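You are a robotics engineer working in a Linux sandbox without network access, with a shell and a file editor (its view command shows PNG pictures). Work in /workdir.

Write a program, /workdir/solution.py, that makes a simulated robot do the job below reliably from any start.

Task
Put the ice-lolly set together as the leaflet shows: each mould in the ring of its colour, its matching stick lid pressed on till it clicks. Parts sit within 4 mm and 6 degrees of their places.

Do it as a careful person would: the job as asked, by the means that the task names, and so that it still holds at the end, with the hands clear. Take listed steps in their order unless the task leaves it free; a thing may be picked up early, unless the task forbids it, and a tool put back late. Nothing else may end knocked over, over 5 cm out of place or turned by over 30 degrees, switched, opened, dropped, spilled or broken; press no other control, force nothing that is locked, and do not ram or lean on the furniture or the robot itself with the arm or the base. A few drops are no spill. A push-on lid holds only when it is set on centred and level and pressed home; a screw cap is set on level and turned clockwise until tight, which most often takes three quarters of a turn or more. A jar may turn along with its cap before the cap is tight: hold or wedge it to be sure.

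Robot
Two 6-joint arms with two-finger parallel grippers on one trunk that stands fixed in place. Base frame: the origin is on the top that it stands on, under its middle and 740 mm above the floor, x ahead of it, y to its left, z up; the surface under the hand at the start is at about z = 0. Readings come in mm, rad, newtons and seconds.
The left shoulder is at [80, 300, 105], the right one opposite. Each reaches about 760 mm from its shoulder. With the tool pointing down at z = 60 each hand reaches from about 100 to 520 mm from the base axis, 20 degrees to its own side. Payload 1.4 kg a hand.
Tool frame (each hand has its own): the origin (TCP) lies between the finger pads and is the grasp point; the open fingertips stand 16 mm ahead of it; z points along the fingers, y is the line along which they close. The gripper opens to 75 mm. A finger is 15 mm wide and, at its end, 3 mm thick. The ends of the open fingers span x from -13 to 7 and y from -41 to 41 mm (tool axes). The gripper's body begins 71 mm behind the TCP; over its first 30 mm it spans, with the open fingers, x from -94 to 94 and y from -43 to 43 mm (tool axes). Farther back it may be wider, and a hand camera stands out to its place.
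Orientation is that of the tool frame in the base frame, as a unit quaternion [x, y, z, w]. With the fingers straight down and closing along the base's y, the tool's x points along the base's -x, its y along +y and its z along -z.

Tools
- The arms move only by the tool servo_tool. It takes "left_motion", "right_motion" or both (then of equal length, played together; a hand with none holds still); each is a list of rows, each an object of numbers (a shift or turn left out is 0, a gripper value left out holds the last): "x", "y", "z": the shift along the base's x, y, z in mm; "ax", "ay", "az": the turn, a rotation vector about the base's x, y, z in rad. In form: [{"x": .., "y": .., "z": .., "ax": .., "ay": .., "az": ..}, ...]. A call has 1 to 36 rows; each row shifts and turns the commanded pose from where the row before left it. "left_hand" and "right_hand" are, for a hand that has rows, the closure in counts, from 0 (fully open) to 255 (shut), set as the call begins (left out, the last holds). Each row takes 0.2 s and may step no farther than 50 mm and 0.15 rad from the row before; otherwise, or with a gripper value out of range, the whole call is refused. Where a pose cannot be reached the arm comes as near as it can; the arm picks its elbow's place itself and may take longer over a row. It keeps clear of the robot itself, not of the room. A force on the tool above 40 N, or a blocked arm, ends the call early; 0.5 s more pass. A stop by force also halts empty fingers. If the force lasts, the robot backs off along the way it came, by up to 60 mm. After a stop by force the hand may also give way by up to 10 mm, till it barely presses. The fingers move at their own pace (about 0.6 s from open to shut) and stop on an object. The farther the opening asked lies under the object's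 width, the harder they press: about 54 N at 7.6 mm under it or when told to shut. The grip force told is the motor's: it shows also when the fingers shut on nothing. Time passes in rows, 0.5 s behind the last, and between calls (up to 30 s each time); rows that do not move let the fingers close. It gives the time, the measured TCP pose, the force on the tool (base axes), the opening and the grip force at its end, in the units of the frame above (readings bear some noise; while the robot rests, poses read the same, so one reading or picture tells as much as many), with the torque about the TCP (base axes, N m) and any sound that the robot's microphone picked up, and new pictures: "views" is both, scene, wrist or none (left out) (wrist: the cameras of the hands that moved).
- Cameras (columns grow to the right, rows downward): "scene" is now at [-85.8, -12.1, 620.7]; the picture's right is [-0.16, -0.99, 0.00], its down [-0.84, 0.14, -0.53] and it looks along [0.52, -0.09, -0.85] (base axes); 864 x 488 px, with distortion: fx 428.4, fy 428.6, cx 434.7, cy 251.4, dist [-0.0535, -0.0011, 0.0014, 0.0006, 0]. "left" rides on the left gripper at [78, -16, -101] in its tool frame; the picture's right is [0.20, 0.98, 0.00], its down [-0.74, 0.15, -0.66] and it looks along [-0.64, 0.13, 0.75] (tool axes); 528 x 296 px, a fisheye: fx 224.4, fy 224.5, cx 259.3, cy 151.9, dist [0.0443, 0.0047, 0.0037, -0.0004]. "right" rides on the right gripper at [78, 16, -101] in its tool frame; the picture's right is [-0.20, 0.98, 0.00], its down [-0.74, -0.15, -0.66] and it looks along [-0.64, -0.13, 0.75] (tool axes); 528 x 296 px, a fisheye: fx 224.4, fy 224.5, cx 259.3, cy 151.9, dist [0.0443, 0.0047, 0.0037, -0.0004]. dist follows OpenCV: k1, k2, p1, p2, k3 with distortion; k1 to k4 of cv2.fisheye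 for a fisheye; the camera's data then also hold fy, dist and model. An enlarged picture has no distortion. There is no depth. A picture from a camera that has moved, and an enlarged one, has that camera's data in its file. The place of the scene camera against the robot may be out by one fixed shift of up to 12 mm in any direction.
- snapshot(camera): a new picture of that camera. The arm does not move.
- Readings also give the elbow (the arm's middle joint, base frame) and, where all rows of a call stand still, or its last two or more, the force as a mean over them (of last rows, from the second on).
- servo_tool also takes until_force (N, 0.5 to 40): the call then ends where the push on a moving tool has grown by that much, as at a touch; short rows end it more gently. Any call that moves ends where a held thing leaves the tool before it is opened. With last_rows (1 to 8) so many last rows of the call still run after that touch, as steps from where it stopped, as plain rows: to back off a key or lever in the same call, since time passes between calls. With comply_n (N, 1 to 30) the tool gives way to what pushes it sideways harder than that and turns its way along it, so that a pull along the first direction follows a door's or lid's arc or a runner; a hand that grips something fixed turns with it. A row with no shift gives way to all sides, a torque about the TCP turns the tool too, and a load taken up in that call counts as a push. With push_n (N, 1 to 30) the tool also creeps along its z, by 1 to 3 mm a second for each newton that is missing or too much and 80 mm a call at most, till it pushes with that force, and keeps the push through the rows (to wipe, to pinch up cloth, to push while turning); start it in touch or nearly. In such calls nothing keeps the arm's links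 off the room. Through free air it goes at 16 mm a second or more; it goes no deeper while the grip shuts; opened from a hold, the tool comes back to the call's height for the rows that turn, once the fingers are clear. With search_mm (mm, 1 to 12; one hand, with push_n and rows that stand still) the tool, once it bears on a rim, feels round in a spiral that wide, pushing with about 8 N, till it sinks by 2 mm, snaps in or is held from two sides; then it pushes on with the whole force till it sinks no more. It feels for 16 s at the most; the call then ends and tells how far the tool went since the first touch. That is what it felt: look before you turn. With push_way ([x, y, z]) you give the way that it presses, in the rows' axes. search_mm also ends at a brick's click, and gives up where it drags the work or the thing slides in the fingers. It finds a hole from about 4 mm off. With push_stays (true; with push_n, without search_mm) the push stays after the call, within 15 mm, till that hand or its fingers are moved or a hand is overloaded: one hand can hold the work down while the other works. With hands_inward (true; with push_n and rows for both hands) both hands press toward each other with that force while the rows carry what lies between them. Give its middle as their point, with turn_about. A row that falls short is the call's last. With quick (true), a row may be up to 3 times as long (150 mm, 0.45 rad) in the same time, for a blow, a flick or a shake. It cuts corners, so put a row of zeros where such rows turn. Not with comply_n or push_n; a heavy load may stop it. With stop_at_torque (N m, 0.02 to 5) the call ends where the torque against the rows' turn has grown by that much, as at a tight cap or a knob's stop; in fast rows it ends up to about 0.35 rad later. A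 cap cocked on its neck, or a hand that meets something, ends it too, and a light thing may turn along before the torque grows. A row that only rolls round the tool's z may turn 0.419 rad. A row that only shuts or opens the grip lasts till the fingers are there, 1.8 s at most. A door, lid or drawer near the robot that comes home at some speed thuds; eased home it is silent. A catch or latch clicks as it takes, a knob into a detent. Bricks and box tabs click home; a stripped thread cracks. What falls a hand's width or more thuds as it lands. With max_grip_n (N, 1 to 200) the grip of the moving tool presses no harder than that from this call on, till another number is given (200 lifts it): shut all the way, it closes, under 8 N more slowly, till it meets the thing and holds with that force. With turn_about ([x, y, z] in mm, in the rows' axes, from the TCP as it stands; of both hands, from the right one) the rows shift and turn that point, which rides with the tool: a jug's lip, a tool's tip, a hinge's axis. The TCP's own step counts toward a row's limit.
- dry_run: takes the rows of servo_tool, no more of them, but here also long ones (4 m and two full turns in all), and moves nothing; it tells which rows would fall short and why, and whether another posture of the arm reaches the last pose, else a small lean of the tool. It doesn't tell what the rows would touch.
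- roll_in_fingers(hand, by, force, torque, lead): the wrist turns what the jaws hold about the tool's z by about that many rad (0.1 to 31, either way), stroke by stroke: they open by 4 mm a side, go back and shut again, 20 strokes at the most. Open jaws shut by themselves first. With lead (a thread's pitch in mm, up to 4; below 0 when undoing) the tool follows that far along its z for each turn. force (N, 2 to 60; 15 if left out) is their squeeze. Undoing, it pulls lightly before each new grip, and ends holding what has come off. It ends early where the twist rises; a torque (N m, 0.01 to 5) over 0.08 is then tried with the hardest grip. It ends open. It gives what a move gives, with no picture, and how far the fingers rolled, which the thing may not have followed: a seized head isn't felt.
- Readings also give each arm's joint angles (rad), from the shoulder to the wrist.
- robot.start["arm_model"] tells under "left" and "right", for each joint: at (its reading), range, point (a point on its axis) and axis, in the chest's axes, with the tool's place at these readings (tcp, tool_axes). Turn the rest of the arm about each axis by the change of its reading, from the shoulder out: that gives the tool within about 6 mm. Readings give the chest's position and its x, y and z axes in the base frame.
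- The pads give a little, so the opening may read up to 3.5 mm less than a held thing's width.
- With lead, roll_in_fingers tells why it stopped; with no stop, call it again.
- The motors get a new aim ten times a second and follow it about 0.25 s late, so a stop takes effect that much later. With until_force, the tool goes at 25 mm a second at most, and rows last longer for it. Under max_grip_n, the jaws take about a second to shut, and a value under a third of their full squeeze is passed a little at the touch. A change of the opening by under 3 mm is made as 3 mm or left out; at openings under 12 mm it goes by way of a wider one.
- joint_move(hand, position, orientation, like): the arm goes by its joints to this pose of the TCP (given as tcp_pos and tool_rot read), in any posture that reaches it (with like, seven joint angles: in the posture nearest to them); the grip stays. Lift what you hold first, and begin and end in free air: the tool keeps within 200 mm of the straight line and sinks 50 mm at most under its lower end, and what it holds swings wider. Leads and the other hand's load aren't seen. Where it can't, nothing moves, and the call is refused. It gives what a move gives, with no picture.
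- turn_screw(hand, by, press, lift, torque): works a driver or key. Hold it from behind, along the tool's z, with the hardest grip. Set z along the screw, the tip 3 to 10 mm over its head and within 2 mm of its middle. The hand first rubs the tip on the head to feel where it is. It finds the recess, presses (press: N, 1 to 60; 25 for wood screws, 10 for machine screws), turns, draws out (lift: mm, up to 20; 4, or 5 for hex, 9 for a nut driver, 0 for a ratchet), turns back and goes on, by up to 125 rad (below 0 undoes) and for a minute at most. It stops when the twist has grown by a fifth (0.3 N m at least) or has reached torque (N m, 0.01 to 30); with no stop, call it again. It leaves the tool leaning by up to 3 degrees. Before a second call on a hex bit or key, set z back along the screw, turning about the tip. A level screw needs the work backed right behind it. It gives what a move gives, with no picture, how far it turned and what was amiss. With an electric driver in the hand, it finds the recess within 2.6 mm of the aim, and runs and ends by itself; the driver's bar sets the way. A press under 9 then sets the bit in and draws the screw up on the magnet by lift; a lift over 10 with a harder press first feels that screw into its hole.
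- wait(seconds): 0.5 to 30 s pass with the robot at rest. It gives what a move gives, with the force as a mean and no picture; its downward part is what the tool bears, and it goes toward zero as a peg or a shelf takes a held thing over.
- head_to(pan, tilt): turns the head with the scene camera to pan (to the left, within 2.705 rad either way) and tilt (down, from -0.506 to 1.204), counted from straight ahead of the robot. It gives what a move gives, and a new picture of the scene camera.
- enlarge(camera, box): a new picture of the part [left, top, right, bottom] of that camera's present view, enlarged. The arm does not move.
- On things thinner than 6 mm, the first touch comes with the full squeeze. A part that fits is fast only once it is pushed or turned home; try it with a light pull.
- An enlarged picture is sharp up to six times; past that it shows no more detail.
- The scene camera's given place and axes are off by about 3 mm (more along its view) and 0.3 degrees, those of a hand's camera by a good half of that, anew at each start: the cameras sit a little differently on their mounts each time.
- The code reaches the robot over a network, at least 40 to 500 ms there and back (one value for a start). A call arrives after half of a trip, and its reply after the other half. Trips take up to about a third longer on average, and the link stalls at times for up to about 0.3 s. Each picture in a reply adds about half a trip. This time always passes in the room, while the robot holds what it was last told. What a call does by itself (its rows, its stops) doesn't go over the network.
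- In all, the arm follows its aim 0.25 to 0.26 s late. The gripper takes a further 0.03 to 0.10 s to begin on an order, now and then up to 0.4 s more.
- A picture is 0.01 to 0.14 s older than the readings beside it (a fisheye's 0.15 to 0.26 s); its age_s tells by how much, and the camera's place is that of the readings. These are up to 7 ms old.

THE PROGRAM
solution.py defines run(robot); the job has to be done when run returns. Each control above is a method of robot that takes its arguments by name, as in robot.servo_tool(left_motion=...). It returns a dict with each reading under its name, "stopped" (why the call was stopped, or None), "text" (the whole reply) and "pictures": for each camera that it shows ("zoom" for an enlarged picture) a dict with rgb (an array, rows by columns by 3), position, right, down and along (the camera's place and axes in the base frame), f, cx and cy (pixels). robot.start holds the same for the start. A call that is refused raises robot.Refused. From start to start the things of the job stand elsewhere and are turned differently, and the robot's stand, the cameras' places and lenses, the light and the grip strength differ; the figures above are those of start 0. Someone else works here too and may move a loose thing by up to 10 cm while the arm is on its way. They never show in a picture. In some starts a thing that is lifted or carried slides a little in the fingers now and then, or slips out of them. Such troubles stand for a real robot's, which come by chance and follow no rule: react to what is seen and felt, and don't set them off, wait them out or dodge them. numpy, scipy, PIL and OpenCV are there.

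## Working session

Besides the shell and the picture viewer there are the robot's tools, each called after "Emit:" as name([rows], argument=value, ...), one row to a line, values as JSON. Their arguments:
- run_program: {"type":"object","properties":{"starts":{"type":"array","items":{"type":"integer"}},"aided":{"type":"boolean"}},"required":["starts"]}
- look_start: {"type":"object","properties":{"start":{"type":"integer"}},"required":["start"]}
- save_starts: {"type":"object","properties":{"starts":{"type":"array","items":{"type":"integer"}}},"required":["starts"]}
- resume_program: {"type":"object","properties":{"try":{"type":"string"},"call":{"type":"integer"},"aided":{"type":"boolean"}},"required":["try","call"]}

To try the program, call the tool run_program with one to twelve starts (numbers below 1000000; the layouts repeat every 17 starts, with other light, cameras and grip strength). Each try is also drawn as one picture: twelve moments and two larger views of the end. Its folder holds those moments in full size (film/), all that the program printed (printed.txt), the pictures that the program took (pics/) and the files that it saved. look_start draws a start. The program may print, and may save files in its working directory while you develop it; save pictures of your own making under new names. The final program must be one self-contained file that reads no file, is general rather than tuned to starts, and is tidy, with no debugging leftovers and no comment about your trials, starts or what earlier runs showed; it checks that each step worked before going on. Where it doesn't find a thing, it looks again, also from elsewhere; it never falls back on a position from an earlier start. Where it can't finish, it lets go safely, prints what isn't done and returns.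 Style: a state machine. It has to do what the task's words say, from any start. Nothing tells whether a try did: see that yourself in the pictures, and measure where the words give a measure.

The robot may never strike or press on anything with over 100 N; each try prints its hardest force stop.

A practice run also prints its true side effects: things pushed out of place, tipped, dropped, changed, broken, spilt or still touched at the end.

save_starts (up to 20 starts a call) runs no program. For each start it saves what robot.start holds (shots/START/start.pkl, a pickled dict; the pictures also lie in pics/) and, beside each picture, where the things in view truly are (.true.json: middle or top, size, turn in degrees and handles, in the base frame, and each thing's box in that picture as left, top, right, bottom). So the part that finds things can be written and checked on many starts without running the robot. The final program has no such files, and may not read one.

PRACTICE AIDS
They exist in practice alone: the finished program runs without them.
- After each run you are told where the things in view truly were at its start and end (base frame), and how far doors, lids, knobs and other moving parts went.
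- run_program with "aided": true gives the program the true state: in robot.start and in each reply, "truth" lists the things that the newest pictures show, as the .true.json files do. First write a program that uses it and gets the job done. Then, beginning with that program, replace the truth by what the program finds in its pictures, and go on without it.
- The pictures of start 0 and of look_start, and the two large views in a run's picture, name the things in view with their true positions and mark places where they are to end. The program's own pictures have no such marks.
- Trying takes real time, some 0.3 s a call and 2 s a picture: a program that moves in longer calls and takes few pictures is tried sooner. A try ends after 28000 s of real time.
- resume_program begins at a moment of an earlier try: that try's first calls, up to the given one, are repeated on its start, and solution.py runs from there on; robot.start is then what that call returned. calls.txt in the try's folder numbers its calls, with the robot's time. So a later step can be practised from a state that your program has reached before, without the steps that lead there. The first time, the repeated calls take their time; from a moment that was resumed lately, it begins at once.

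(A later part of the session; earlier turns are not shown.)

```bash
cd /workdir && sed -n 290,325p src/p7_job.py; cat src/p6_planning.py
```

```text
        self.bring(T, height)
        self.arm.settle()
        self.part.T = self.arm.tool() @ self.hold

    def lower(self, T, height, leeway, **options):
        """Lowers the held part to that height over a pose and makes sure that it has not landed on something."""
        self.bring(T, height, **options)
        short = self.part.T[:3, 3] - T[:3, 3] - height * EZ
        if short[2] > leeway or norm(short[:2]) > 8:
            raise Trouble(f"the {self.part.name} did not go down into its place")

    # States

    def begin(self):
        """Raises the arms out of the scene camera's sight, sets that camera true and finds everything."""
        for arm in self.arms:
            raised = arm.q - (0, 0.35, 0, 0, 0, 0)
            arm.sweep([raised, np.r_[PARK[0], raised[1:]], PARK])
        picture = self.robot.head_to(**HEAD)["pictures"]["scene"]
        self.white = white_of(picture["rgb"])
        self.lens = self.scene_view(picture)
        view = self.mosaic()
        told = view.T
        view.T = levelling(view, list(filter(None, (find_rack(view, *rack) for rack in RACKS)))) @ view.T
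        view.T = centring(view) @ view.T
        self.level = view.T @ inv(told)
        self.lens.T = self.level @ self.lens.T
        self.planner.eye = view.T[:3, 3]
        self.note(find_table(view))
        self.take_stock(view)
        return self.calibrate

    def calibrate(self):
        """Shows each hand's camera the things on its side of the table from several postures."""
        points = np.array([apply(T, shape.height.max() * EZ) for thing in self.things if thing.sure
                           for colour, shape, T in thing.placed() if colour in COLOURS])


# ---------------------------------------------------------------------------
# Planning ways through free space
# ---------------------------------------------------------------------------

RANDOM = np.random.default_rng(0)
NOTHING = np.zeros((0, 3))
PARK = np.array([0.0, -0.7, 1.9, -0.6, 0.0, 0.0])


def shortest_way(nodes, free):
    """The nodes on the shortest free way from the first joint vector to the second, or None."""
    lengths = norm((nodes[:, None] - nodes) * (400, 450, 350, 220, 170, 100)) + 20
    checked = set()
    for _ in range(200):
        before = dijkstra(lengths, indices=1, return_predecessors=True)[1]
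        if before[0] < 0:
            break
        way = [0]
        while way[-1] != 1:
            way.append(before[way[-1]])
        for a, b in zip(way, way[1:]):
            if (a, b) not in checked and not free(np.linspace(nodes[a], nodes[b], 3 + int(lengths[a, b] / 12))).all():
                lengths[a, b] = lengths[b, a] = 0
                break
            checked.add((a, b))
        else:
            return nodes[way[1:]]
    return None


# The robot refuses to come nearer to its own mast and links than this.
MAST_GUARD = (None, Round([(560, 64), (60, 64)]), MODELS["robot"][0][2])
LINK_GUARD = 15.0


class Space:
    """What one arm has to keep clear of."""

    def __init__(self, arm, members):
        self.arm, self.members, self.obstacles = arm, members, Obstacles(members)

    def plus(self, members):
        return Space(self.arm, self.members + members)

    def own_gaps(self, frames, points):
        return np.minimum(UPPER_LINK.distance(apply(inv(frames[1]), points)),
                          PEDESTAL.distance(apply(inv(frames[0]), points)))

    def gaps(self, q, opening, enough):
        """The least gap round the arm at each joint vector."""
        centres, radii, frames = self.arm.spheres(q, opening)
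        own = self.own_gaps(frames, centres[:, len(LINKS):]) - radii[len(LINKS):] - LINK_GUARD
        return np.minimum(self.obstacles.clearance(centres, radii, enough), own.min(-1))

    def load_gaps(self, q, load, enough):
        """The least gap round the points that the hand carries."""
        if len(load) == 0:
            return np.full(len(q), float(enough))
        frames = self.arm.frames(q)
        points = apply(frames[-1], load)
        return np.minimum(self.obstacles.clearance(points, 0.0, enough), self.own_gaps(frames, points).min(-1))

    def travel(self, goal, load=NOTHING, margin=25.0):
        """Corners of a way to a joint vector. Near both ends it may be as tight as the ends are."""
        arm = self.arm
        ends = np.array([arm.target, goal])
        probes = np.array([(0, 0, 0), (90, 0, -110), (-90, 0, -70)])

        def gaps(q):
            return np.minimum(self.gaps(q, arm.opening, margin), self.load_gaps(q, load, margin))

        end_gaps, end_points = gaps(ends), apply(arm.tool(ends), probes)
        end_gaps, least_room = np.minimum(end_gaps, 0.8 * end_gaps), min(0.0, arm.solve(arm.tool(ends))[1].min())

        def free(q):
            tools = arm.tool(q)
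            away = norm(apply(tools, probes)[:, None] - end_points).min(-1)
            needed = np.minimum(share * margin, (end_gaps + 0.15 * share ** 2 * away).min(-1)) - 0.5
            return (gaps(q) >= needed) & (arm.solve(tools)[1] > least_room - 1e-6)

        def inside(q):
            return np.clip(q, JOINT_LOW + 0.04, JOINT_HIGH - 0.04)

        lifted = [inside(arm.solve(shifted(arm.tool(ends), height * EZ))[0]) for height in (30, 65, 110, 170)]
        raised = np.vstack([ends, *lifted, *(inside(ends - (0, turn, 0, 0, 0, 0)) for turn in (0.15, 0.4))])
        for share, spread in ((1.0, 0.0), (1.0, 0.25), (0.7, 0.12), (0.7, 0.5), (0.45, 0.12), (0.45, 0.35)):
            a, b = raised[RANDOM.integers(len(raised), size=(2, 160))]
            nodes = inside(a + RANDOM.uniform(0, 1, a.shape) ** 2 * (b - a) + RANDOM.normal(0, spread, a.shape))
            way = shortest_way(np.vstack([raised, nodes[free(nodes)][:35]]) if spread else raised, free)
            if way is not None:
                return way
        raise Trouble(f"the {arm.hand} arm finds no free way")

    def lookouts(self, points, margin):
        """Free postures, and how large (1 at 200 mm, 0 if not at all) each point shows to the hand's camera."""
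        arm = self.arm
        q = RANDOM.uniform((-1.4, -0.8, 0.8, -0.3, -1.1, -1.9), (1.4, 1.2, 2.5, 1.45, 1.1, 1.9), (40000, 6))
        tools = arm.tool(q)
        keep = (tools[:, 2, 3] > 60) & (tools[:, 2, 3] < 330) & (tools[:, 2, 2] < -0.2)
        q, cameras = q[keep], arm.camera(q[keep])
        x, y, z = np.moveaxis(apply(inv(cameras), points), -1, 0)
        beside_gripper = y < -0.1 * z
        seen = (np.abs(x) < 1.2 * z) & (y > -0.68 * z) & beside_gripper & (z > 140) & (z < 400)
        size = seen * 200 / np.maximum(norm(np.stack([x, y, z], -1)), 170)
        keep = np.argsort(-size.sum(1))[:900]
        keep = keep[(self.gaps(q[keep], OPEN, margin) >= margin) & (arm.solve(arm.tool(q[keep]))[1] > 0.05)]
        q, size, eyes = q[keep], size[keep], cameras[keep, :3, 3]
        rows, columns = np.nonzero(size)
        line = points[columns, None] + unit(eyes[rows] - points[columns])[:, None] * np.arange(10, 140, 6.0)[:, None]
        size[rows, columns] *= self.obstacles.clearance(line, 0.0, 3.0) >= 3
        return q, size


# ---------------------------------------------------------------------------
# Planning how to take a part and how to put it down
# ---------------------------------------------------------------------------

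# Where a part may be held: height along its axis, width, and how much less sure that hold is.
HOLDS = {"mould": ((-7, 42, 0.0), (-36, 36, 0.3)),
         "lid": ((16, 16, 0.0), (22, 16, 0.0), (28, 16, 0.2), (1, 43, 0.7), (-28, 8, 0.5)),
         "plate": ((20, 8, 0.0), (23, 8, 0.2))}
SPARE_OPENING = 14.0
SIDES = spin(2, np.arange(24) * np.pi / 12)


class Grips:
    """Tool poses in a part's frame, with the part's width there and the risk of each."""

    def __init__(self, poses, widths, risks):
        self.poses, self.widths, self.risks = np.array(poses), np.array(widths, float), np.array(risks, float)
        self.lean = np.arctan2(-self.poses[:, 2, 0], -self.poses[:, 2, 2])


def all_grips(arm, kind):
    """The grips at which the gripper touches the part only with its pads. A lean above 0 has the camera low."""
    part = Thing(kind, HERE)
    flips, depths = ((0.0,), (0, 5, 9)) if part.shape else ((0.0, np.pi), (0,))
    leans = rad(np.arange(-157.5, 160, 7.5 if kind != "mould" else 15) - (7.5 if kind == "mould" else 0))
    rows = [(spin(2, flip) @ pose(height * EZ) @ spin(1, np.pi - lean) @ pose(-depth * EZ), width, risk + (depth / 13) ** 2)
            for (height, width, risk), flip, depth, lean in product(HOLDS[kind], flips, depths, leans)]
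    poses, widths, risks = (np.array(column) for column in zip(*rows))
    body = Obstacles(part.placed())
    gaps = [body.clearance(apply(poses, arm.gripper_points(widths + spare)), arm.gripper[:, 3], 5.0) for spare in (4, SPARE_OPENING)]
    keep = np.minimum(*gaps) > 1.6
    return Grips(poses[keep], widths[keep], risks[keep])


def seating_risks(kind, grips):
    """How much each grip adds to the risk of seating the part. Seen from straight above, a part hides its seat."""
    risks = ((grips.lean - rad(30)) / rad(55 if kind == "lid" else 80)) ** 2
    risks += 3.0 * (np.abs(grips.lean + rad(37)) < rad(20)) * (kind != "plate")
    return np.where((grips.widths == 16) | (kind != "lid"), risks, np.inf)


def crowding(gap, room):
    """The risk of a pose that leaves the arm that gap (mm) and its joints that room (rad)."""
    return (3.5 / (np.maximum(gap, 0.5) + 1)) ** 2 + 30 * np.maximum(0.5 - gap, 0) + (0.07 / room) ** 2


class Stance:
    """A tool pose on a part, with the corners of the ways out of it for the empty and the loaded hand.

    With a stroke, the fingers do not close but rake the part along by that shift.
    """

    def __init__(self, space, part, part_T, tool, width, least_opening, stroke=None):
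        self.space, self.arm, self.part_T, self.tool = space, space.arm, part_T, tool
        self.width, self.least_opening, self.rakes = width, least_opening, stroke is not None
        self.around = space.plus(part.placed(part_T))
        self.empty = way_out(self.around, tool, least_opening, NOTHING, False)
        if self.rakes:
            onward = self.empty and way_out(space, shifted(tool, stroke), width, NOTHING, False)
            self.loaded = onward and [stroke] + [stroke + shift for shift in onward]
        else:
            load, upright = apply(inv(tool) @ part_T, part.skin()), part_T[2, 2] > 0.93
            self.loaded = self.empty and way_out(space, tool, width, load, upright)

    def __bool__(self):
        return bool(self.loaded)

    def opening(self):
        """The opening that leaves the fingers as far from other things as from the part."""
        q, _ = along(self.arm, self.tool, self.empty)
        extras = [extra for extra in (18, 12, 6) if self.around.gaps(q, self.least_opening + extra, 2.0).min() > 1.5
                  and self.space.gaps(q, self.least_opening + extra, 15.0).min() >= extra / 2 + 3 and not self.rakes]
        return self.least_opening + max(extras, default=0)

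    def is_free(self):
        q, room = along(self.arm, self.tool, self.empty)
        return room.min() > 0.005 and self.space.gaps(q, self.arm.opening, 2.0).min() > -0.5


class Place:
    """A part at one pose, with the risk of every grip from every side for one arm."""

    def __init__(self, space, part, T, grips, wanted=True):
        self.space, self.part, self.T, self.grips, self.stances = space, part, T, grips, {}
        arm = space.arm
        self.tools = T @ (SIDES if part.shape else SIDES[:1]) @ grips.poses[:, None]
        self.risks = np.full(self.tools.shape[:2], np.inf)
        low = apply(self.tools, arm.gripper[arm.gripper[:, 3] > 16, :3])[..., 2].min(-1)
        grip, side = np.nonzero((low > 18) & np.reshape(wanted, (-1, 1)))
        q, room = arm.solve(self.tools[grip, side])
        grip, side, q, room = (column[room > 0.03] for column in (grip, side, q, room))
        if len(q):
            gap = space.gaps(q, grips.widths[grip] + SPARE_OPENING, 15.0)
            self.risks[grip, side] = np.where(gap > 0.5, crowding(gap, room), np.inf)

    def stance(self, grip):
        """The best side for a grip if it has ways out; if not, that side is struck off."""
        side = self.risks[grip].argmin()
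        if (grip, side) not in self.stances:
            width = self.grips.widths[grip]
            self.stances[grip, side] = Stance(self.space, self.part, self.T, self.tools[grip, side], width, width + SPARE_OPENING)
        if not self.stances[grip, side]:
            self.risks[grip, side] = np.inf
        return self.stances[grip, side]


def along(arm, tool, way):
    """Solves the arm's joints for a tool that is shifted through the corners of a way."""
    shifts = np.vstack([dots(a, b, 7.0) for a, b in zip([0 * EZ] + way, way)])
    return arm.solve(shifted(np.tile(tool, (len(shifts), 1, 1)), shifts))


def way_out(space, tool, opening, load, upright):
    """Shifts of the tool that lead into free space and are nowhere much tighter than the start."""
    back = -tool[:3, 2]
    turns = np.arctan2(back[1], back[0]) + np.array([0, 1, -1, 2, -2, 3, -3, 4]) * np.pi / 4
    level = np.c_[np.cos(turns), np.sin(turns), 0 * turns]
    if upright:
        ways = [[height * EZ] for height in (34, 50, 66, 82, 98)]
    elif len(load):
        ways = [[30 * EZ], [8 * EZ, 8 * EZ + 40 * back], [55 * EZ], [16 * EZ]]
        ways += [[3 * EZ, 3 * EZ + d * way, 18 * EZ + d * way] for d in (25, 55, 90) for way in level]
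    else:
        ways = [[d * unit(back + up * EZ)] for d in (55, 75, 40) for up in (0, 1, 100)]
        ways += [[d * back, d * back + 35 * EZ] for d in (20, 45)]
        ways += [[d * way, d * way + 25 * back] for d in (30, 60) for way in level]
    for way in ways:
        q, room = along(space.arm, tool, way)
        if room.min() > 0.02:
            gaps = space.gaps(q, opening, 15.0)
            if gaps.min() > min(0.7 * gaps[0], 4.0) and gaps[-1] >= (8 if len(load) else 14):
                gaps = space.load_gaps(q, load, 15.0)
                may_be_in_hole = upright and way[-1][2] < 60 and np.ptp(load, axis=0).max() < 150
                if (upright or gaps.min() > min(gaps[0], 0.0) - 0.7) and gaps[-1] > (12.5 if may_be_in_hole else 6):
                    return way
    return None


# Rougher holds for a part in a tight place: two heights along its axis between which it may be pinched, the
# distance from that axis, the width, and the least and the most that the closing line may slant along the axis.
PINCHES = {"mould": ((-10, -4, 0, 42, -20, 20), (-52, -22, 0, 36, -25, 25)), "plate": (),
           "lid": ((-46, -16, 0, 8, -35, 35), (12, 31, 0, 16, -35, 35), (1, 3, 0, 43, -15, 15),
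                   (-2, -2, 18, 12, 60, 120), (-2, -2, 18, 12, -120, -60))}
STROKE = 60.0


def improved(rate, limits, strides):
    """Random trials within limits, each bettered in ever smaller steps. rate gives their risks and more."""
    low, high = np.array(limits, float).T
    best = RANDOM.uniform(low, high, (12000, len(low)))
    best = best[np.argsort(rate(*best.T)[0])[:16]]
    for scale in np.geomspace(1.5, 0.2, 10):
        changes = RANDOM.normal(0, scale, (30,) + best.shape) * strides * (np.arange(30) > 0)[:, None, None]
        trials = np.clip(best + changes, low, high)
        best = trials[rate(*trials.reshape(-1, len(low)).T)[0].reshape(30, -1).argmin(0), np.arange(len(best))]
    return zip(*rate(*best.T))


def passage_risks(arm, stations):
    """The risk of each trial, given its stations: the space, the tool's pose and the opening at each."""
    solved = [arm.solve(tools) for _, tools, _ in stations]
    room = np.min([room for _, room in solved], 0)
    risks, good = np.full(len(room), np.inf), np.flatnonzero(room > 0.03)
    if len(good):
        gaps = [space.gaps(q[good], openings[good], 15.0) for (space, _, openings), (q, _) in zip(stations, solved)]
        risks[good] = crowding(np.min(gaps, 0), room[good])
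    return risks


def pinches(space, part, low, high, radius, width, least, most):
    """Pinches of one sort, each as its risk and what makes up its stance."""
    arm, around, body = space.arm, space.plus(part.placed()), Obstacles(Thing(part.kind, HERE).placed())
    square, leeway = rad(most + least) / 2, rad(most - least) / 2

    def rate(height, side, skew, lean, depth, spare):
        def grips(slant):
            poses = spin(2, side) @ shifted(spin(0, slant) @ spin(1, lean), radius * EX + height[:, None] * EZ)
            return shifted(poses, -depth[:, None] * poses[:, :3, 2])

        tools = part.T @ grips(square + skew * leeway)
        risks = passage_risks(arm, [(around, tools, width + spare), (space, tools, width + spare / 2), (space, tools, width + 0 * spare)])
        good = np.isfinite(risks)
        shut = body.clearance(apply(grips(square)[good], arm.gripper_points(width + 4.0)), arm.gripper[:, 3], 1.6)
        risks[good] += 30 * (1.6 - shut)
        return risks + skew ** 2 + (depth / 13) ** 2, tools, width + spare

    limits = ((low, high), (-4, 4), (-1, 1), (-4, 4), (-3, 11), (6, 34))
    return [(risk, space, tool, width, opening) for risk, tool, opening in improved(rate, limits, (2, 0.1, 0.2, 0.1, 2, 3))]


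def rakes(space, part, way):
    """Strokes that put a fingertip behind a part and draw it along a level way, each given as for pinches."""
    arm, around, body = space.arm, space.plus(part.placed()), Obstacles(part.placed())
    tips = arm.gripper[:, 2] > -1

    def rate(x, y, z, heading, lean, roll, across):
        tools, opening = spin(2, heading) @ spin(1, lean) @ spin(2, roll), np.abs(across)
        tools = shifted(tools, part.middle() + np.c_[x, y, z] - 14 * tools[:, :3, 2] - across[:, None] / 2 * tools[:, :3, 1])
        risks = passage_risks(arm, [(around, shifted(tools, -back * tools[:, :3, 2]), opening) for back in (0, 9, 20, 40)]
                              + [(space, shifted(tools, share * STROKE * way), opening) for share in (0.2, 0.5, 1.0)])
        good = np.isfinite(risks)
        fingertips = apply(tools[good], arm.gripper_points(opening[good])[:, tips])
        bite = body.clearance(fingertips[:, None] + np.arange(3, 25, 3.0)[:, None, None] * way, 0.0, 60.0).min(-1)
        risks[good] += 1.5 * np.maximum(bite + 5, 0)
        return risks, tools, opening

    limits = ((-55, 55), (-55, 55), (-20, 20), (-4, 4), (np.pi / 2, np.pi), (-4, 4), (-OPEN, OPEN))
    return [(risk, space, tool, opening, opening, STROKE * way)
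            for risk, tool, opening in improved(rate, limits, (3, 3, 2, 0.1, 0.06, 0.1, 5))]


def squared(hold):
    """How a round part lies in the hand once the pads have turned it square to them."""
    axis, origin = hold[:3, 2], hold[:3, 3]
    square = axis * ((0, 1, 0) if abs(axis[1]) > 0.7 else (1, 0, 1))
    return turned(hold, turn_from_to(axis, square), origin + ((6 * EZ - origin) @ axis) * axis)


class Move:
    """One carry of a part: where it is taken and, if that is settled, where it is put."""

    def __init__(self, risk, take, put):
        self.risk, self.take, self.put = risk, take, put


def best_move(starts, ends, extra, limit):
    """The least risky carry between two places, each given for both arms."""
    for _ in range(60):
        totals = [start.risks.min(1) + end.risks.min(1) + start.grips.risks + extra(start.grips) for start, end in zip(starts, ends)]
        k = int(np.argmin([total.min() for total in totals]))
        grip = totals[k].argmin()
        if not totals[k][grip] < limit:
            break
        take = starts[k].stance(grip)
        put = take and ends[k].stance(grip)
        if put:
            return Move(totals[k][grip], take, put)
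    return None


RESTS = {"mould": [resting_pose("mould", 0, 0)] * 3 + [resting_pose("mould", 86.3, 0)], "plate": [pose(6 * EZ)],
         "lid": [resting_pose("lid", 71, 0), resting_pose("lid", 112.4, 0)]}


def free_spots(part, things, keep_off, eye):
    """Poses on the table or a board, well clear of everything and in sight of the scene camera."""
    faces = [thing.placed()[0] for thing in things if thing.kind in ("table", "mould rack", "lid rack")]
    others = Obstacles([member for member in members_of(things, part) + keep_off
                        if all(member[1] is not face for _, face, _ in faces)])
    skin, rests = part.skin(14.0), RESTS[part.kind]
    middle = np.flatnonzero(norm(skin[:, :2]) < (np.inf if part.shape else 25))
    for x, y, yaw in RANDOM.uniform((130, -640, 0), (560, 520, 2 * np.pi), (6000, 3)):
        T = flat_pose(x, y, 0, yaw) @ rests[RANDOM.integers(len(rests))]
        table, *boards = [np.max(np.abs(apply(inv(F) @ T, skin) - face.middle)[:, :2] - face.half[:2], 1)
                          for _, face, F in faces]
        if table.max() < -60 and all(beyond[middle].max() < -10 or beyond.min() > 10 for beyond in boards):
            T = shifted(T, BOARD_TOP * any(beyond.min() < 0 for beyond in boards) * EZ)
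            sight_line = part.middle(T) + np.outer(np.arange(30, 200, 8.0), unit(eye - part.middle(T)))
            if (others.clearance(apply(T, skin), 0.0, 25.0) >= (25 if part.shape else 12)
                    and others.clearance(sight_line, 0.0, 12.0) >= 12):
                yield T


REGRIP_RISK, GOOD_RISK, POOR_RISK, DEAD_END_RISK, WORST_RISK = 1.2, 2.5, 3.5, 9.0, 16.0


class Planner:
    """Chooses the next carry of a part, given everything on the table."""

    def __init__(self, arms, things):
        self.arms, self.things = arms, things
        self.grips = {(arm, kind): all_grips(arm, kind) for arm in arms for kind in HOLDS}
        self.eye = None
        self.failed = []

    def space(self, arm, *without):
        other_arm = [member for other in self.arms if other is not arm for member in other.members()]
        return Space(arm, members_of(self.things, *without) + other_arm + [MAST_GUARD])

    def places(self, part, T, also=(), wanted=(True, True)):
        places = [Place(self.space(arm, part).plus(list(also)), part, T, self.grips[arm, part.kind], some)
                  for arm, some in zip(self.arms, wanted)]
        for place in places:
            place.risks += self.distrust(place.tools)
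        return places

    def distrust(self, tools):
        """The added risk of tool poses like those with which a part could not be taken."""
        return sum(2.0 * (norm(tools[..., :3, :] @ (0, 0, -60, 1) - apply(tool, -60 * EZ)) < 25) for tool in self.failed)

    def to_seat(self, part, seat):
        """The carry to the seat or, if that is much safer, to a spot from which the seat is easily reached."""
        starts, ends = self.places(part, part.T), self.places(part, seat)
        direct = best_move(starts, ends, lambda grips: seating_risks(part.kind, grips), WORST_RISK)
        if direct and direct.risk < GOOD_RISK:
            return direct
        risk = min(self.pick_risk(part), WORST_RISK)
        rough = risk > POOR_RISK and self.pinch(part, risk - REGRIP_RISK)
        return rough or self.aside(part, seat, [], direct.risk - REGRIP_RISK if direct else WORST_RISK) or direct

    def least_risky(self, part, trials, limit):
        for risk, space, *how in sorted(((risk + self.distrust(tool), space, tool, *rest) for risk, space, tool, *rest in trials),
                                        key=lambda trial: trial[0]):
            take = risk < limit and Stance(space, part, part.T, *how)
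            if take:
                return Move(risk, take, None)
        return None

    def pinch(self, part, limit):
        """A rough hold with which a part can be got out of a tight place."""
        return self.least_risky(part, [trial for arm, sort in product(self.arms, PINCHES[part.kind])
                                       for trial in pinches(self.space(arm, part), part, *sort)], limit)

    def rake(self, part):
        """A stroke that draws a lying part which cannot be held toward a place where it can."""
        others, skin, trials = Obstacles(members_of(self.things, part)), apply(part.T, part.skin()), []
        for way in SIDES[::3, :3, 0] if abs(part.T[2, 2]) < 0.8 else ():
            gaps = others.clearance(skin + np.arange(0, 100, 10.0)[:, None, None] * way, 0.0, 1.0)
            free = np.minimum.accumulate(gaps) > min(gaps[0], 0.0) - 1.5
            onward = min([WORST_RISK] + [self.pick_risk(part, T=shifted(part.T, 10 * k * way)) + k / 4 for k in (3, 6, 9) if free[k]])
            if onward < WORST_RISK:
                trials += [(risk + onward / 2, *how) for arm in self.arms for risk, *how in rakes(self.space(arm, part), part, way)]
        return self.least_risky(part, trials, WORST_RISK)

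    def aside(self, part, seat, keep_off, limit=WORST_RISK):
        """The carry to a free spot for which the risk of this and the following carry is least."""
        starts, ends = self.places(part, part.T), self.places(part, seat)
        if not best_move(starts, starts, lambda grips: 0.0, 2 * limit):
            return None
        wanted = [np.isfinite(np.minimum(a.risks.min(1), b.risks.min(1))) for a, b in zip(starts, ends)]
        best = None
        for count, T in enumerate(free_spots(part, self.things, keep_off, self.eye)):
            if count > (200 if limit > DEAD_END_RISK or not best else 70 if limit > GOOD_RISK else 0):
                break
            spots = self.places(part, T, keep_off, wanted)
            second = best_move(spots, ends, lambda grips: seating_risks(part.kind, grips), min(limit, DEAD_END_RISK))
            onward = second.risk if second else DEAD_END_RISK
            first = onward < limit and best_move(starts, spots, lambda grips: 0.0, limit - onward)
            if first:
                best, limit = first, first.risk + onward
        return best

    def pick_risk(self, part, also=(), T=None):
        places = self.places(part, part.T if T is None else T, also)
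        move = best_move(places, places, lambda grips: 0.0, WORST_RISK)
        return move.risk if move else np.inf

    def stance_for(self, arm, part, hold, width, T, limit):
        """How the arm can put down at a pose a part that it holds in that way."""
        places = [Place(self.space(arm, part), part, T, Grips([inv(hold)], [width], [0.0]))]
        move = best_move(places, places, lambda grips: 0.0, 2 * limit)
        return move and move.put

    def set_down(self, arm, part, hold, width, seat):
        """Where the arm can lay down the part in its hand, if need be from a small height, to take it again."""
        spots, ends = list(islice(free_spots(part, self.things, [], self.eye), 300)), self.places(part, seat)
        best, least = None, np.inf
        for height in (0, 4, 10):
            for T in spots:
                put = self.stance_for(arm, part, hold, width, shifted(T, height * EZ), GOOD_RISK if height < 10 else WORST_RISK)
                if put:
                    onward = best_move(self.places(part, T), ends, lambda grips: seating_risks(part.kind, grips), DEAD_END_RISK)
                    risk = height / 4 + (onward.risk if onward else DEAD_END_RISK + min(self.pick_risk(part, T=T), WORST_RISK))
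                    if risk < least:
                        best, least = put, risk
                if least < GOOD_RISK + height / 4:
                    return best
        return best
```

```bash
cd /workdir && cat src/p1_geometry.py src/p2_shapes.py
```

```text
from itertools import combinations, islice, product

import cv2
import numpy as np
from scipy.optimize import least_squares
from scipy.sparse.csgraph import dijkstra
from scipy.spatial.transform import Rotation

# ---------------------------------------------------------------------------
# Rigid transforms (4 x 4 matrices, mm and rad)
# ---------------------------------------------------------------------------

EX, EY, EZ = np.eye(3)
rad = np.radians


def unit(v):
    v = np.asarray(v, float)
    return v / (np.linalg.norm(v, axis=-1, keepdims=True) + 1e-12)


def norm(v):
    return np.linalg.norm(v, axis=-1)


def wrap(angle):
    return (angle + np.pi) % (2 * np.pi) - np.pi


def angle_between(a, b):
    return float(np.arccos(np.clip(unit(a) @ unit(b), -1, 1)))


def rotvec(T):
    return Rotation.from_matrix(T[..., :3, :3]).as_rotvec()


def pose(position=(0, 0, 0), turn=(0, 0, 0)):
    T = np.eye(4)
    T[:3, :3] = cv2.Rodrigues(np.asarray(turn, float))[0]
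    T[:3, 3] = position
    return T


def spin(axis, angle):
    """Turns about one coordinate axis (0, 1 or 2), for any array of angles."""
    angle = np.asarray(angle, float)
    T = np.tile(np.eye(4), angle.shape + (1, 1))
    i, j = (axis + 1) % 3, (axis + 2) % 3
    T[..., i, i] = T[..., j, j] = np.cos(angle)
    T[..., j, i] = np.sin(angle)
    T[..., i, j] = -np.sin(angle)
    return T


def inv(T):
    out = np.array(T, float)
    out[..., :3, :3] = np.swapaxes(T[..., :3, :3], -1, -2)
    out[..., :3, 3] = -np.einsum("...ij,...j->...i", out[..., :3, :3], T[..., :3, 3])
    return out


def apply(T, points):
    return np.asarray(points, float) @ np.swapaxes(T[..., :3, :3], -1, -2) + (
        T[..., None, :3, 3] if T.ndim > 2 else T[:3, 3])


def shifted(T, shift):
    out = np.array(T, float)
    out[..., :3, 3] += shift
    return out


def turned(T, turn, about):
    """T turned by a rotation vector about a fixed point."""
    return pose(about, turn) @ pose(-np.asarray(about, float)) @ T


def turn_from_to(a, b):
    return unit(np.cross(a, b)) * angle_between(a, b)


def flat_pose(x, y, z, yaw):
    return pose((x, y, z), (0, 0, yaw))


def yaw_of(T):
    return float(np.arctan2(T[1, 0], T[0, 0]))


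def axial_pose(origin, axis):
    """Pose of a round part: z along its axis, y level."""
    tilt, yaw = np.arccos(np.clip(unit(axis)[2], -1, 1)), np.arctan2(axis[1], axis[0])
    return shifted(spin(2, yaw) @ spin(1, tilt), origin)


def blend(A, B, shares):
    """Poses on the straight way from A to B."""
    shares = np.asarray(shares, float)[:, None]
    out = np.tile(np.eye(4), (len(shares), 1, 1))
    out[:, :3, :3] = Rotation.from_rotvec(shares * rotvec(B @ inv(A))).as_matrix() @ A[:3, :3]
    out[:, :3, 3] = A[:3, 3] + shares * (B[:3, 3] - A[:3, 3])
    return out


def step_between(A, B):
    """The shift and the turn that lead from one pose to another."""
    return np.r_[B[:3, 3] - A[:3, 3], rotvec(B @ inv(A))]


def stepped(T, step):
    return shifted(turned(T, step[3:], T[:3, 3]), step[:3])


def apart(A, B):
    """Distance and angle between two poses."""
    return tuple(norm(step_between(A, B).reshape(2, 3)).tolist())


# ---------------------------------------------------------------------------
# Arm kinematics. Joints are counted as for the right arm: base, shoulder,
# elbow, wrist pitch, wrist yaw (0 = straight), roll.
# ---------------------------------------------------------------------------

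HANDS = ("left", "right")
ARM_BASE = {"left": np.array([60.0, 300.0, 0.0]), "right": np.array([60.0, -300.0, 0.0])}
SHOULDER = np.array([20.0, 0.0, 105.1])
UPPER_ARM = 264.0
FOREARM = np.array([-60.0, 0.0, 245.0])
WRIST = 73.6
TOOL = np.array([44.0, 0.0, 166.7])
JOINT_LOW = np.array([-2.58, -1.535, 0.035, -1.535, -1.535, -2.059])
JOINT_HIGH = np.array([2.58, 2.059, 3.054, 1.535, 1.535, 2.059])


def joints_from_reading(hand, reading):
    mirror = 1.0 if hand == "right" else -1.0
    a = np.asarray(reading, float)
    return np.array([mirror * a[0], a[1], a[3], a[4], mirror * (a[5] - np.pi / 2), mirror * a[6]])


def link_frames(hand, q):
    """Frames at the six joints and at the TCP."""
    q = np.asarray(q, float)
    frames = [shifted(spin(2, q[..., 0]), ARM_BASE[hand])]
    steps = ((SHOULDER, 1), (UPPER_ARM * EZ, 1), (FOREARM, 1), (WRIST * EZ, 0), (0 * EZ, 2))
    for k, (offset, axis) in enumerate(steps):
        frames.append(frames[-1] @ shifted(spin(axis, q[..., k + 1]), offset))
    frames.append(frames[-1] @ pose(TOOL))
    return frames


def forward(hand, q):
    return link_frames(hand, q)[-1]


def inverse(hand, T):
    """Joint angles for tool poses, and how far (about rad) the arm is from being stretched or folded."""
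    R = T[..., :3, :3]
    w = T[..., :3, 3] - R @ TOOL - ARM_BASE[hand]
    base = np.arctan2(w[..., 1], w[..., 0])
    M = spin(2, -base)[..., :3, :3] @ R
    pitch = (np.arctan2(M[..., 0, 2], M[..., 2, 2]) + 0.5) % (2 * np.pi) - 0.5
    yaw = -np.arcsin(np.clip(M[..., 1, 2], -1, 1))
    roll = np.arctan2(M[..., 1, 0], M[..., 1, 1])
    out = np.hypot(w[..., 0], w[..., 1])
    r = out - SHOULDER[0] - WRIST * np.sin(pitch)
    z = w[..., 2] - SHOULDER[2] - WRIST * np.cos(pitch)
    span, fore = np.hypot(r, z) + 1e-9, norm(FOREARM)
    bend = np.arccos(np.clip((span ** 2 - UPPER_ARM ** 2 - fore ** 2) / (2 * UPPER_ARM * fore), -1, 1))
    shoulder = np.arctan2(r, z) - np.arctan2(fore * np.sin(bend), UPPER_ARM + fore * np.cos(bend))
    elbow = bend - np.arctan2(FOREARM[0], FOREARM[2])
    q = np.stack([base, shoulder, elbow, pitch - shoulder - elbow, yaw, roll], -1)
    stretch = np.where(bend > 0, bend - 0.3, (UPPER_ARM + fore - span) / 200 - 0.3)
    return q, np.minimum(stretch / 2, (out - 90) / 200)


# ---------------------------------------------------------------------------
# Shapes. Each tells its distance from points, its distance from rays and the
# corners of its convex pieces.
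# ---------------------------------------------------------------------------

COARSE_TURNS = np.linspace(0, np.pi, 19)
FINE_TURNS = np.linspace(-1, 1, 11) * np.pi / 22


class Round:
    """A union of convex pieces about the z axis, each a list of circles (height, radius) from the top down."""

    def __init__(self, *pieces):
        self.pieces = [np.array(piece, float) for piece in pieces]
        self.height, self.radius = np.vstack(self.pieces).T
        sizes = [len(piece) for piece in pieces]
        self.first = np.cumsum([0] + sizes[:-1])
        self.piece_of = np.repeat(np.arange(len(sizes)), sizes)
        self.solid = min(sizes) > 1

    def corners(self, T, count=32):
        a = np.linspace(0, 2 * np.pi, count, endpoint=False)
        return [apply(T, np.stack([np.outer(p[:, 1], np.cos(a)), np.outer(p[:, 1], np.sin(a)),
                                   np.outer(p[:, 0], 1 + 0 * a)], -1).reshape(-1, 3)) for p in self.pieces]

    def lowest(self, T):
        """The lowest point of the shape at a pose."""
        down = unit(T[2, 2] * T[:3, 2] - EZ) * (abs(T[2, 2]) < 0.99999)
        points = T[:3, 3] + self.height[:, None] * T[:3, 2] + self.radius[:, None] * down
        return points[points[:, 2].argmin()]

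    def skin(self, spacing):
        """Points spread over the surface."""
        points = []
        for piece in self.pieces:
            for z in np.linspace(piece[0, 0], piece[-1, 0], 2 + int((piece[0, 0] - piece[-1, 0]) / spacing)):
                r = np.interp(-z, -piece[:, 0], piece[:, 1])
                a = np.linspace(0, 2 * np.pi, 3 + int(2 * np.pi * r / spacing), endpoint=False)
                points.append(np.c_[r * np.cos(a), r * np.sin(a), z + 0 * a])
        return np.vstack(points)

    def distance(self, points):
        r, z = np.hypot(points[..., 0], points[..., 1]), points[..., 2]
        out = []
        for piece in self.pieces:
            side = r - np.interp(-z, -piece[:, 0], piece[:, 1])
            end = np.maximum(z - piece[0, 0], piece[-1, 0] - z)
            out.append(np.hypot(np.maximum(side, 0), np.maximum(end, 0)) + np.minimum(np.maximum(side, end), 0))
        return np.min(out, 0)

    def ray_gap(self, T, outline):
        """For each ray: its signed distance from the silhouette, the normal and the nearest point."""
        o, d, axis, origin = outline.origin, outline.ray, T[:3, 2], T[:3, 3]
        rows = np.arange(len(d))
        cosine = d @ axis
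        sine = np.sqrt(np.maximum(1 - cosine ** 2, 1e-12))
        e1 = (axis - cosine[:, None] * d) / sine[:, None]
        u = np.sum((o - origin) * e1, 1)
        across = o - origin - u[:, None] * e1 - np.sum((o - origin) * d, 1)[:, None] * d
        v, e2 = norm(across), unit(across)

        def gaps(turns):
            c, s = np.cos(turns), np.sin(turns)
            reach = ((sine[:, None] * c)[..., None] * self.height
                     + np.hypot(cosine[:, None] * c, s)[..., None] * self.radius)
            return (u[:, None] * c + v[:, None] * s)[..., None] - reach

        coarse = np.minimum.reduceat(gaps(COARSE_TURNS[None]), self.first, axis=2)
        piece = coarse.max(1).argmin(1)
        turns = COARSE_TURNS[coarse[rows, :, piece].argmax(1)][:, None] + FINE_TURNS
        fine = np.where((self.piece_of == piece[:, None])[:, None], gaps(turns), np.inf)
        best = fine.min(2).argmax(1)
        circle = fine[rows, best].argmin(1)
        turn = turns[rows, best][:, None]
        normal = np.cos(turn) * e1 + np.sin(turn) * e2
        on_rim = (origin + self.height[circle, None] * axis
                  + self.radius[circle, None] * unit(normal - (normal @ axis)[:, None] * axis))
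        side = np.cross(axis, normal)
        slant = np.sum(d * side, 1)
        depth = (np.sum((origin - o) * side, 1) * slant + 0.02 * np.sum((on_rim - o) * d, 1)) / (slant ** 2 + 0.02)
        return fine[rows, best, circle], normal, o + depth[:, None] * d


class Box:
    """A box between two corners, with holes (x, y, radius) along z."""

    solid = True

    def __init__(self, low, high, holes=()):
        self.low, self.high, self.holes = np.array(low, float), np.array(high, float), holes
        self.middle, self.half = (self.low + self.high) / 2, (self.high - self.low) / 2

    def corners(self, T, count=None):
        return [apply(T, list(product(*zip(self.low, self.high))))]

    def skin(self, spacing):
        points = np.array(list(product(*(np.linspace(a, b, 2 + int((b - a) / spacing))
                                         for a, b in zip(self.low, self.high)))))
        return points[self.distance(points) < 0.1]

    def distance(self, points):
        beyond = np.abs(points - self.middle) - self.half
        out = norm(np.maximum(beyond, 0)) + np.minimum(beyond.max(-1), 0)
        for x, y, radius in self.holes:
            out = np.maximum(out, radius - np.hypot(points[..., 0] - x, points[..., 1] - y))
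        return out

    def ray_gap(self, T, outline):
        o, d = apply(inv(T), outline.origin) - self.middle, outline.ray @ T[:3, :3]
        rows = np.arange(len(d))
        normals = unit(np.cross(d[:, None], np.eye(3)))
        normals *= np.sign(np.sum(normals * o[:, None], -1, keepdims=True))
        gaps = np.sum(normals * o[:, None], -1) - np.abs(normals) @ self.half
        edge = gaps.argmax(1)
        normal, flat = normals[rows, edge], d * (1 - np.eye(3)[edge])
        depth = np.sum((np.sign(normal) * self.half - o) * flat, 1) / (np.sum(flat * flat, 1) + 1e-9)
        return gaps[rows, edge], normal @ T[:3, :3].T, outline.origin + depth[:, None] * outline.ray

    def ray_hit(self, T, origin, rays):
        """How far each ray runs until it meets the box."""
        o, d = apply(inv(T), origin), rays @ T[:3, :3] + 1e-9
        a, b = (self.low - o) / d, (self.high - o) / d
        enter, leave = np.minimum(a, b).max(-1), np.maximum(a, b).min(-1)
        return np.where((enter < leave) & (enter > 0), enter, np.inf)


# ---------------------------------------------------------------------------
# The things on the table, each a list of members (colour, shape, pose).
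# A mould's origin is the middle of its mouth and a lid's the middle of its
# disc's underside, so the two agree on a closed mould. The plate's origin is
# the middle of its upper face; its large hole and the stand's thick pin are at +x.
# ---------------------------------------------------------------------------

HERE = np.eye(4)
MOULD = Round([(0, 21), (-14, 21)], [(-14, 18), (-57, 18), (-85, 11.5)])
LID = Round([(36, 4), (34.8, 6.8), (32, 8), (4, 8)], [(4, 20.5), (3, 21.5), (0, 21.5)],
            [(0, 14.4), (-5.7, 14.4), (-7, 13)], [(-7, 4), (-49, 4), (-52, 2)])
SHAPES = {"mould": MOULD, "lid": LID, "closed mould": Round(*LID.pieces[:2], *MOULD.pieces)}
KINDS = ("mould", "lid")
RINGS = {"yellow": (64, 46), "orange": (0, 46), "red": (-64, 46),
         "purple": (64, -46), "blue": (0, -46), "green": (-64, -46)}
COLOURS = tuple(RINGS)
PIN_X, PIN_TOP, PLATE_TOP, MOULD_TOP = 104.0, 68.0, 56.0, 97.0
PIN_RADII = (4.0, 7.0)
LID_HOLES = [(x, y, 15) for x in (47, 122) for y in (-80, 0, 80)]
BOARD_TOP, LID_RACK_TOP = 8.0, 64.0


def board_with_rack(near, far, top, holes):
    boxes = [Box((-155, -140, 0), (155, 140, 8)), Box((near, -120, top - 6), (far, 120, top), holes),
             Box((near, -120, 8), (far, -114, top)), Box((near, 114, 8), (far, 120, top))]
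    return [("teal", box, HERE) for box in boxes]


MODELS = {
    "plate": [(None, Box((-118, -76, -6), (118, 76, 0), [xy + (19,) for xy in RINGS.values()]), HERE),
              (None, Box((-26, -4, 0), (26, 4, 28)), HERE)]
    + [(colour, Round([(0, 27)]), pose(xy + (0,))) for colour, xy in RINGS.items()],
    "stand": [("steel", Box((-120, -78, 4), (120, 78, 12)), HERE)]
    + [(None, Round([(50, 11), (12, 11)], [(PIN_TOP, r), (50, r)]), pose((x, 0, 0)))
       for x, r in zip((-PIN_X, PIN_X), PIN_RADII)],
    "mould rack": board_with_rack(-80, 75, 44, [(x, y, 19) for x in (-45, 40) for y in (-80, 0, 80)]),
    "lid rack": board_with_rack(17.5, 152, LID_RACK_TOP, LID_HOLES),
    "leaflet": [(None, Box((0, -211, 0), (6, 211, 299)), spin(1, rad(28)))],
    "basket": [(None, Box((-155, -76, 0), (155, 76, 92)), HERE), (None, Box((-140, -60, 0), (140, 76, 138)), HERE)],
    "table": [(None, Box((-850, 0, -50), (0, 1220, 0)), HERE), (None, Box((0, -50, 0), (50, 1220, 900)), HERE),
              (None, Box((-1400, -50, 0), (0, 0, 900)), HERE)],
    "robot": [(None, Round([(40, 56), (0, 56)], [(560, 34), (40, 34)]), pose((7, 0, 0)))]
    + [(None, Box((-36, -101, 0), (36, 101, 4)), pose(base)) for base in ARM_BASE.values()],
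}


class Thing:
    def __init__(self, kind, T, colour=None):
        self.kind, self.colour, self.T = kind, colour, T
        self.name = f"{colour} {kind}" if colour else kind
        self.shape = SHAPES.get(kind)
        self.members = [(colour, self.shape, HERE)] if self.shape else MODELS[kind]
        self.sure = True        # its pose has been measured
        self.seated = False     # it is in its place in the set
        self.cleared = False    # it can still be taken once the set is built

    def placed(self, T=None):
        T = self.T if T is None else T
        return [(colour, shape, T @ local) for colour, shape, local in self.members]

    def skin(self, spacing=9.0):
        return np.vstack([apply(local, shape.skin(spacing)) for _, shape, local in self.members if shape.solid])

    def middle(self, T=None):
        height = (self.shape.height.min() + self.shape.height.max()) / 2 if self.shape else 0.0
        return apply(self.T if T is None else T, height * EZ)


class Obstacles:
    """Solid members that spheres have to keep clear of."""

    def __init__(self, members):
        self.solids = []
        for _, shape, T in members:
            if shape.solid:
                corners = np.vstack(shape.corners(T, 12))
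                self.solids.append((shape, inv(T), corners.min(0) - 1, corners.max(0) + 1))

    def clearance(self, centres, radii, enough):
        """The least gap of each set of spheres (the last but one axis), counted up to enough."""
        points = centres.reshape(-1, 3)
        radii = np.broadcast_to(radii, centres.shape[:-1]).ravel()
        gap = np.full(len(points), float(enough))
        if len(points):
            low, high = (points.T - radii - enough).copy(), (points.T + radii + enough).copy()
            least, most = low.min(1), high.max(1)
            for shape, to_local, a, b in self.solids:
                if np.all(least < b) and np.all(most > a):
                    near = np.flatnonzero((low[2] < b[2]) & (low[1] < b[1]) & (high[1] > a[1])
                                          & (low[0] < b[0]) & (high[0] > a[0]))
                    if len(near):
                        gap[near] = np.minimum(gap[near], shape.distance(apply(to_local, points[near])) - radii[near])
        return gap.reshape(centres.shape[:-1]).min(-1)
```

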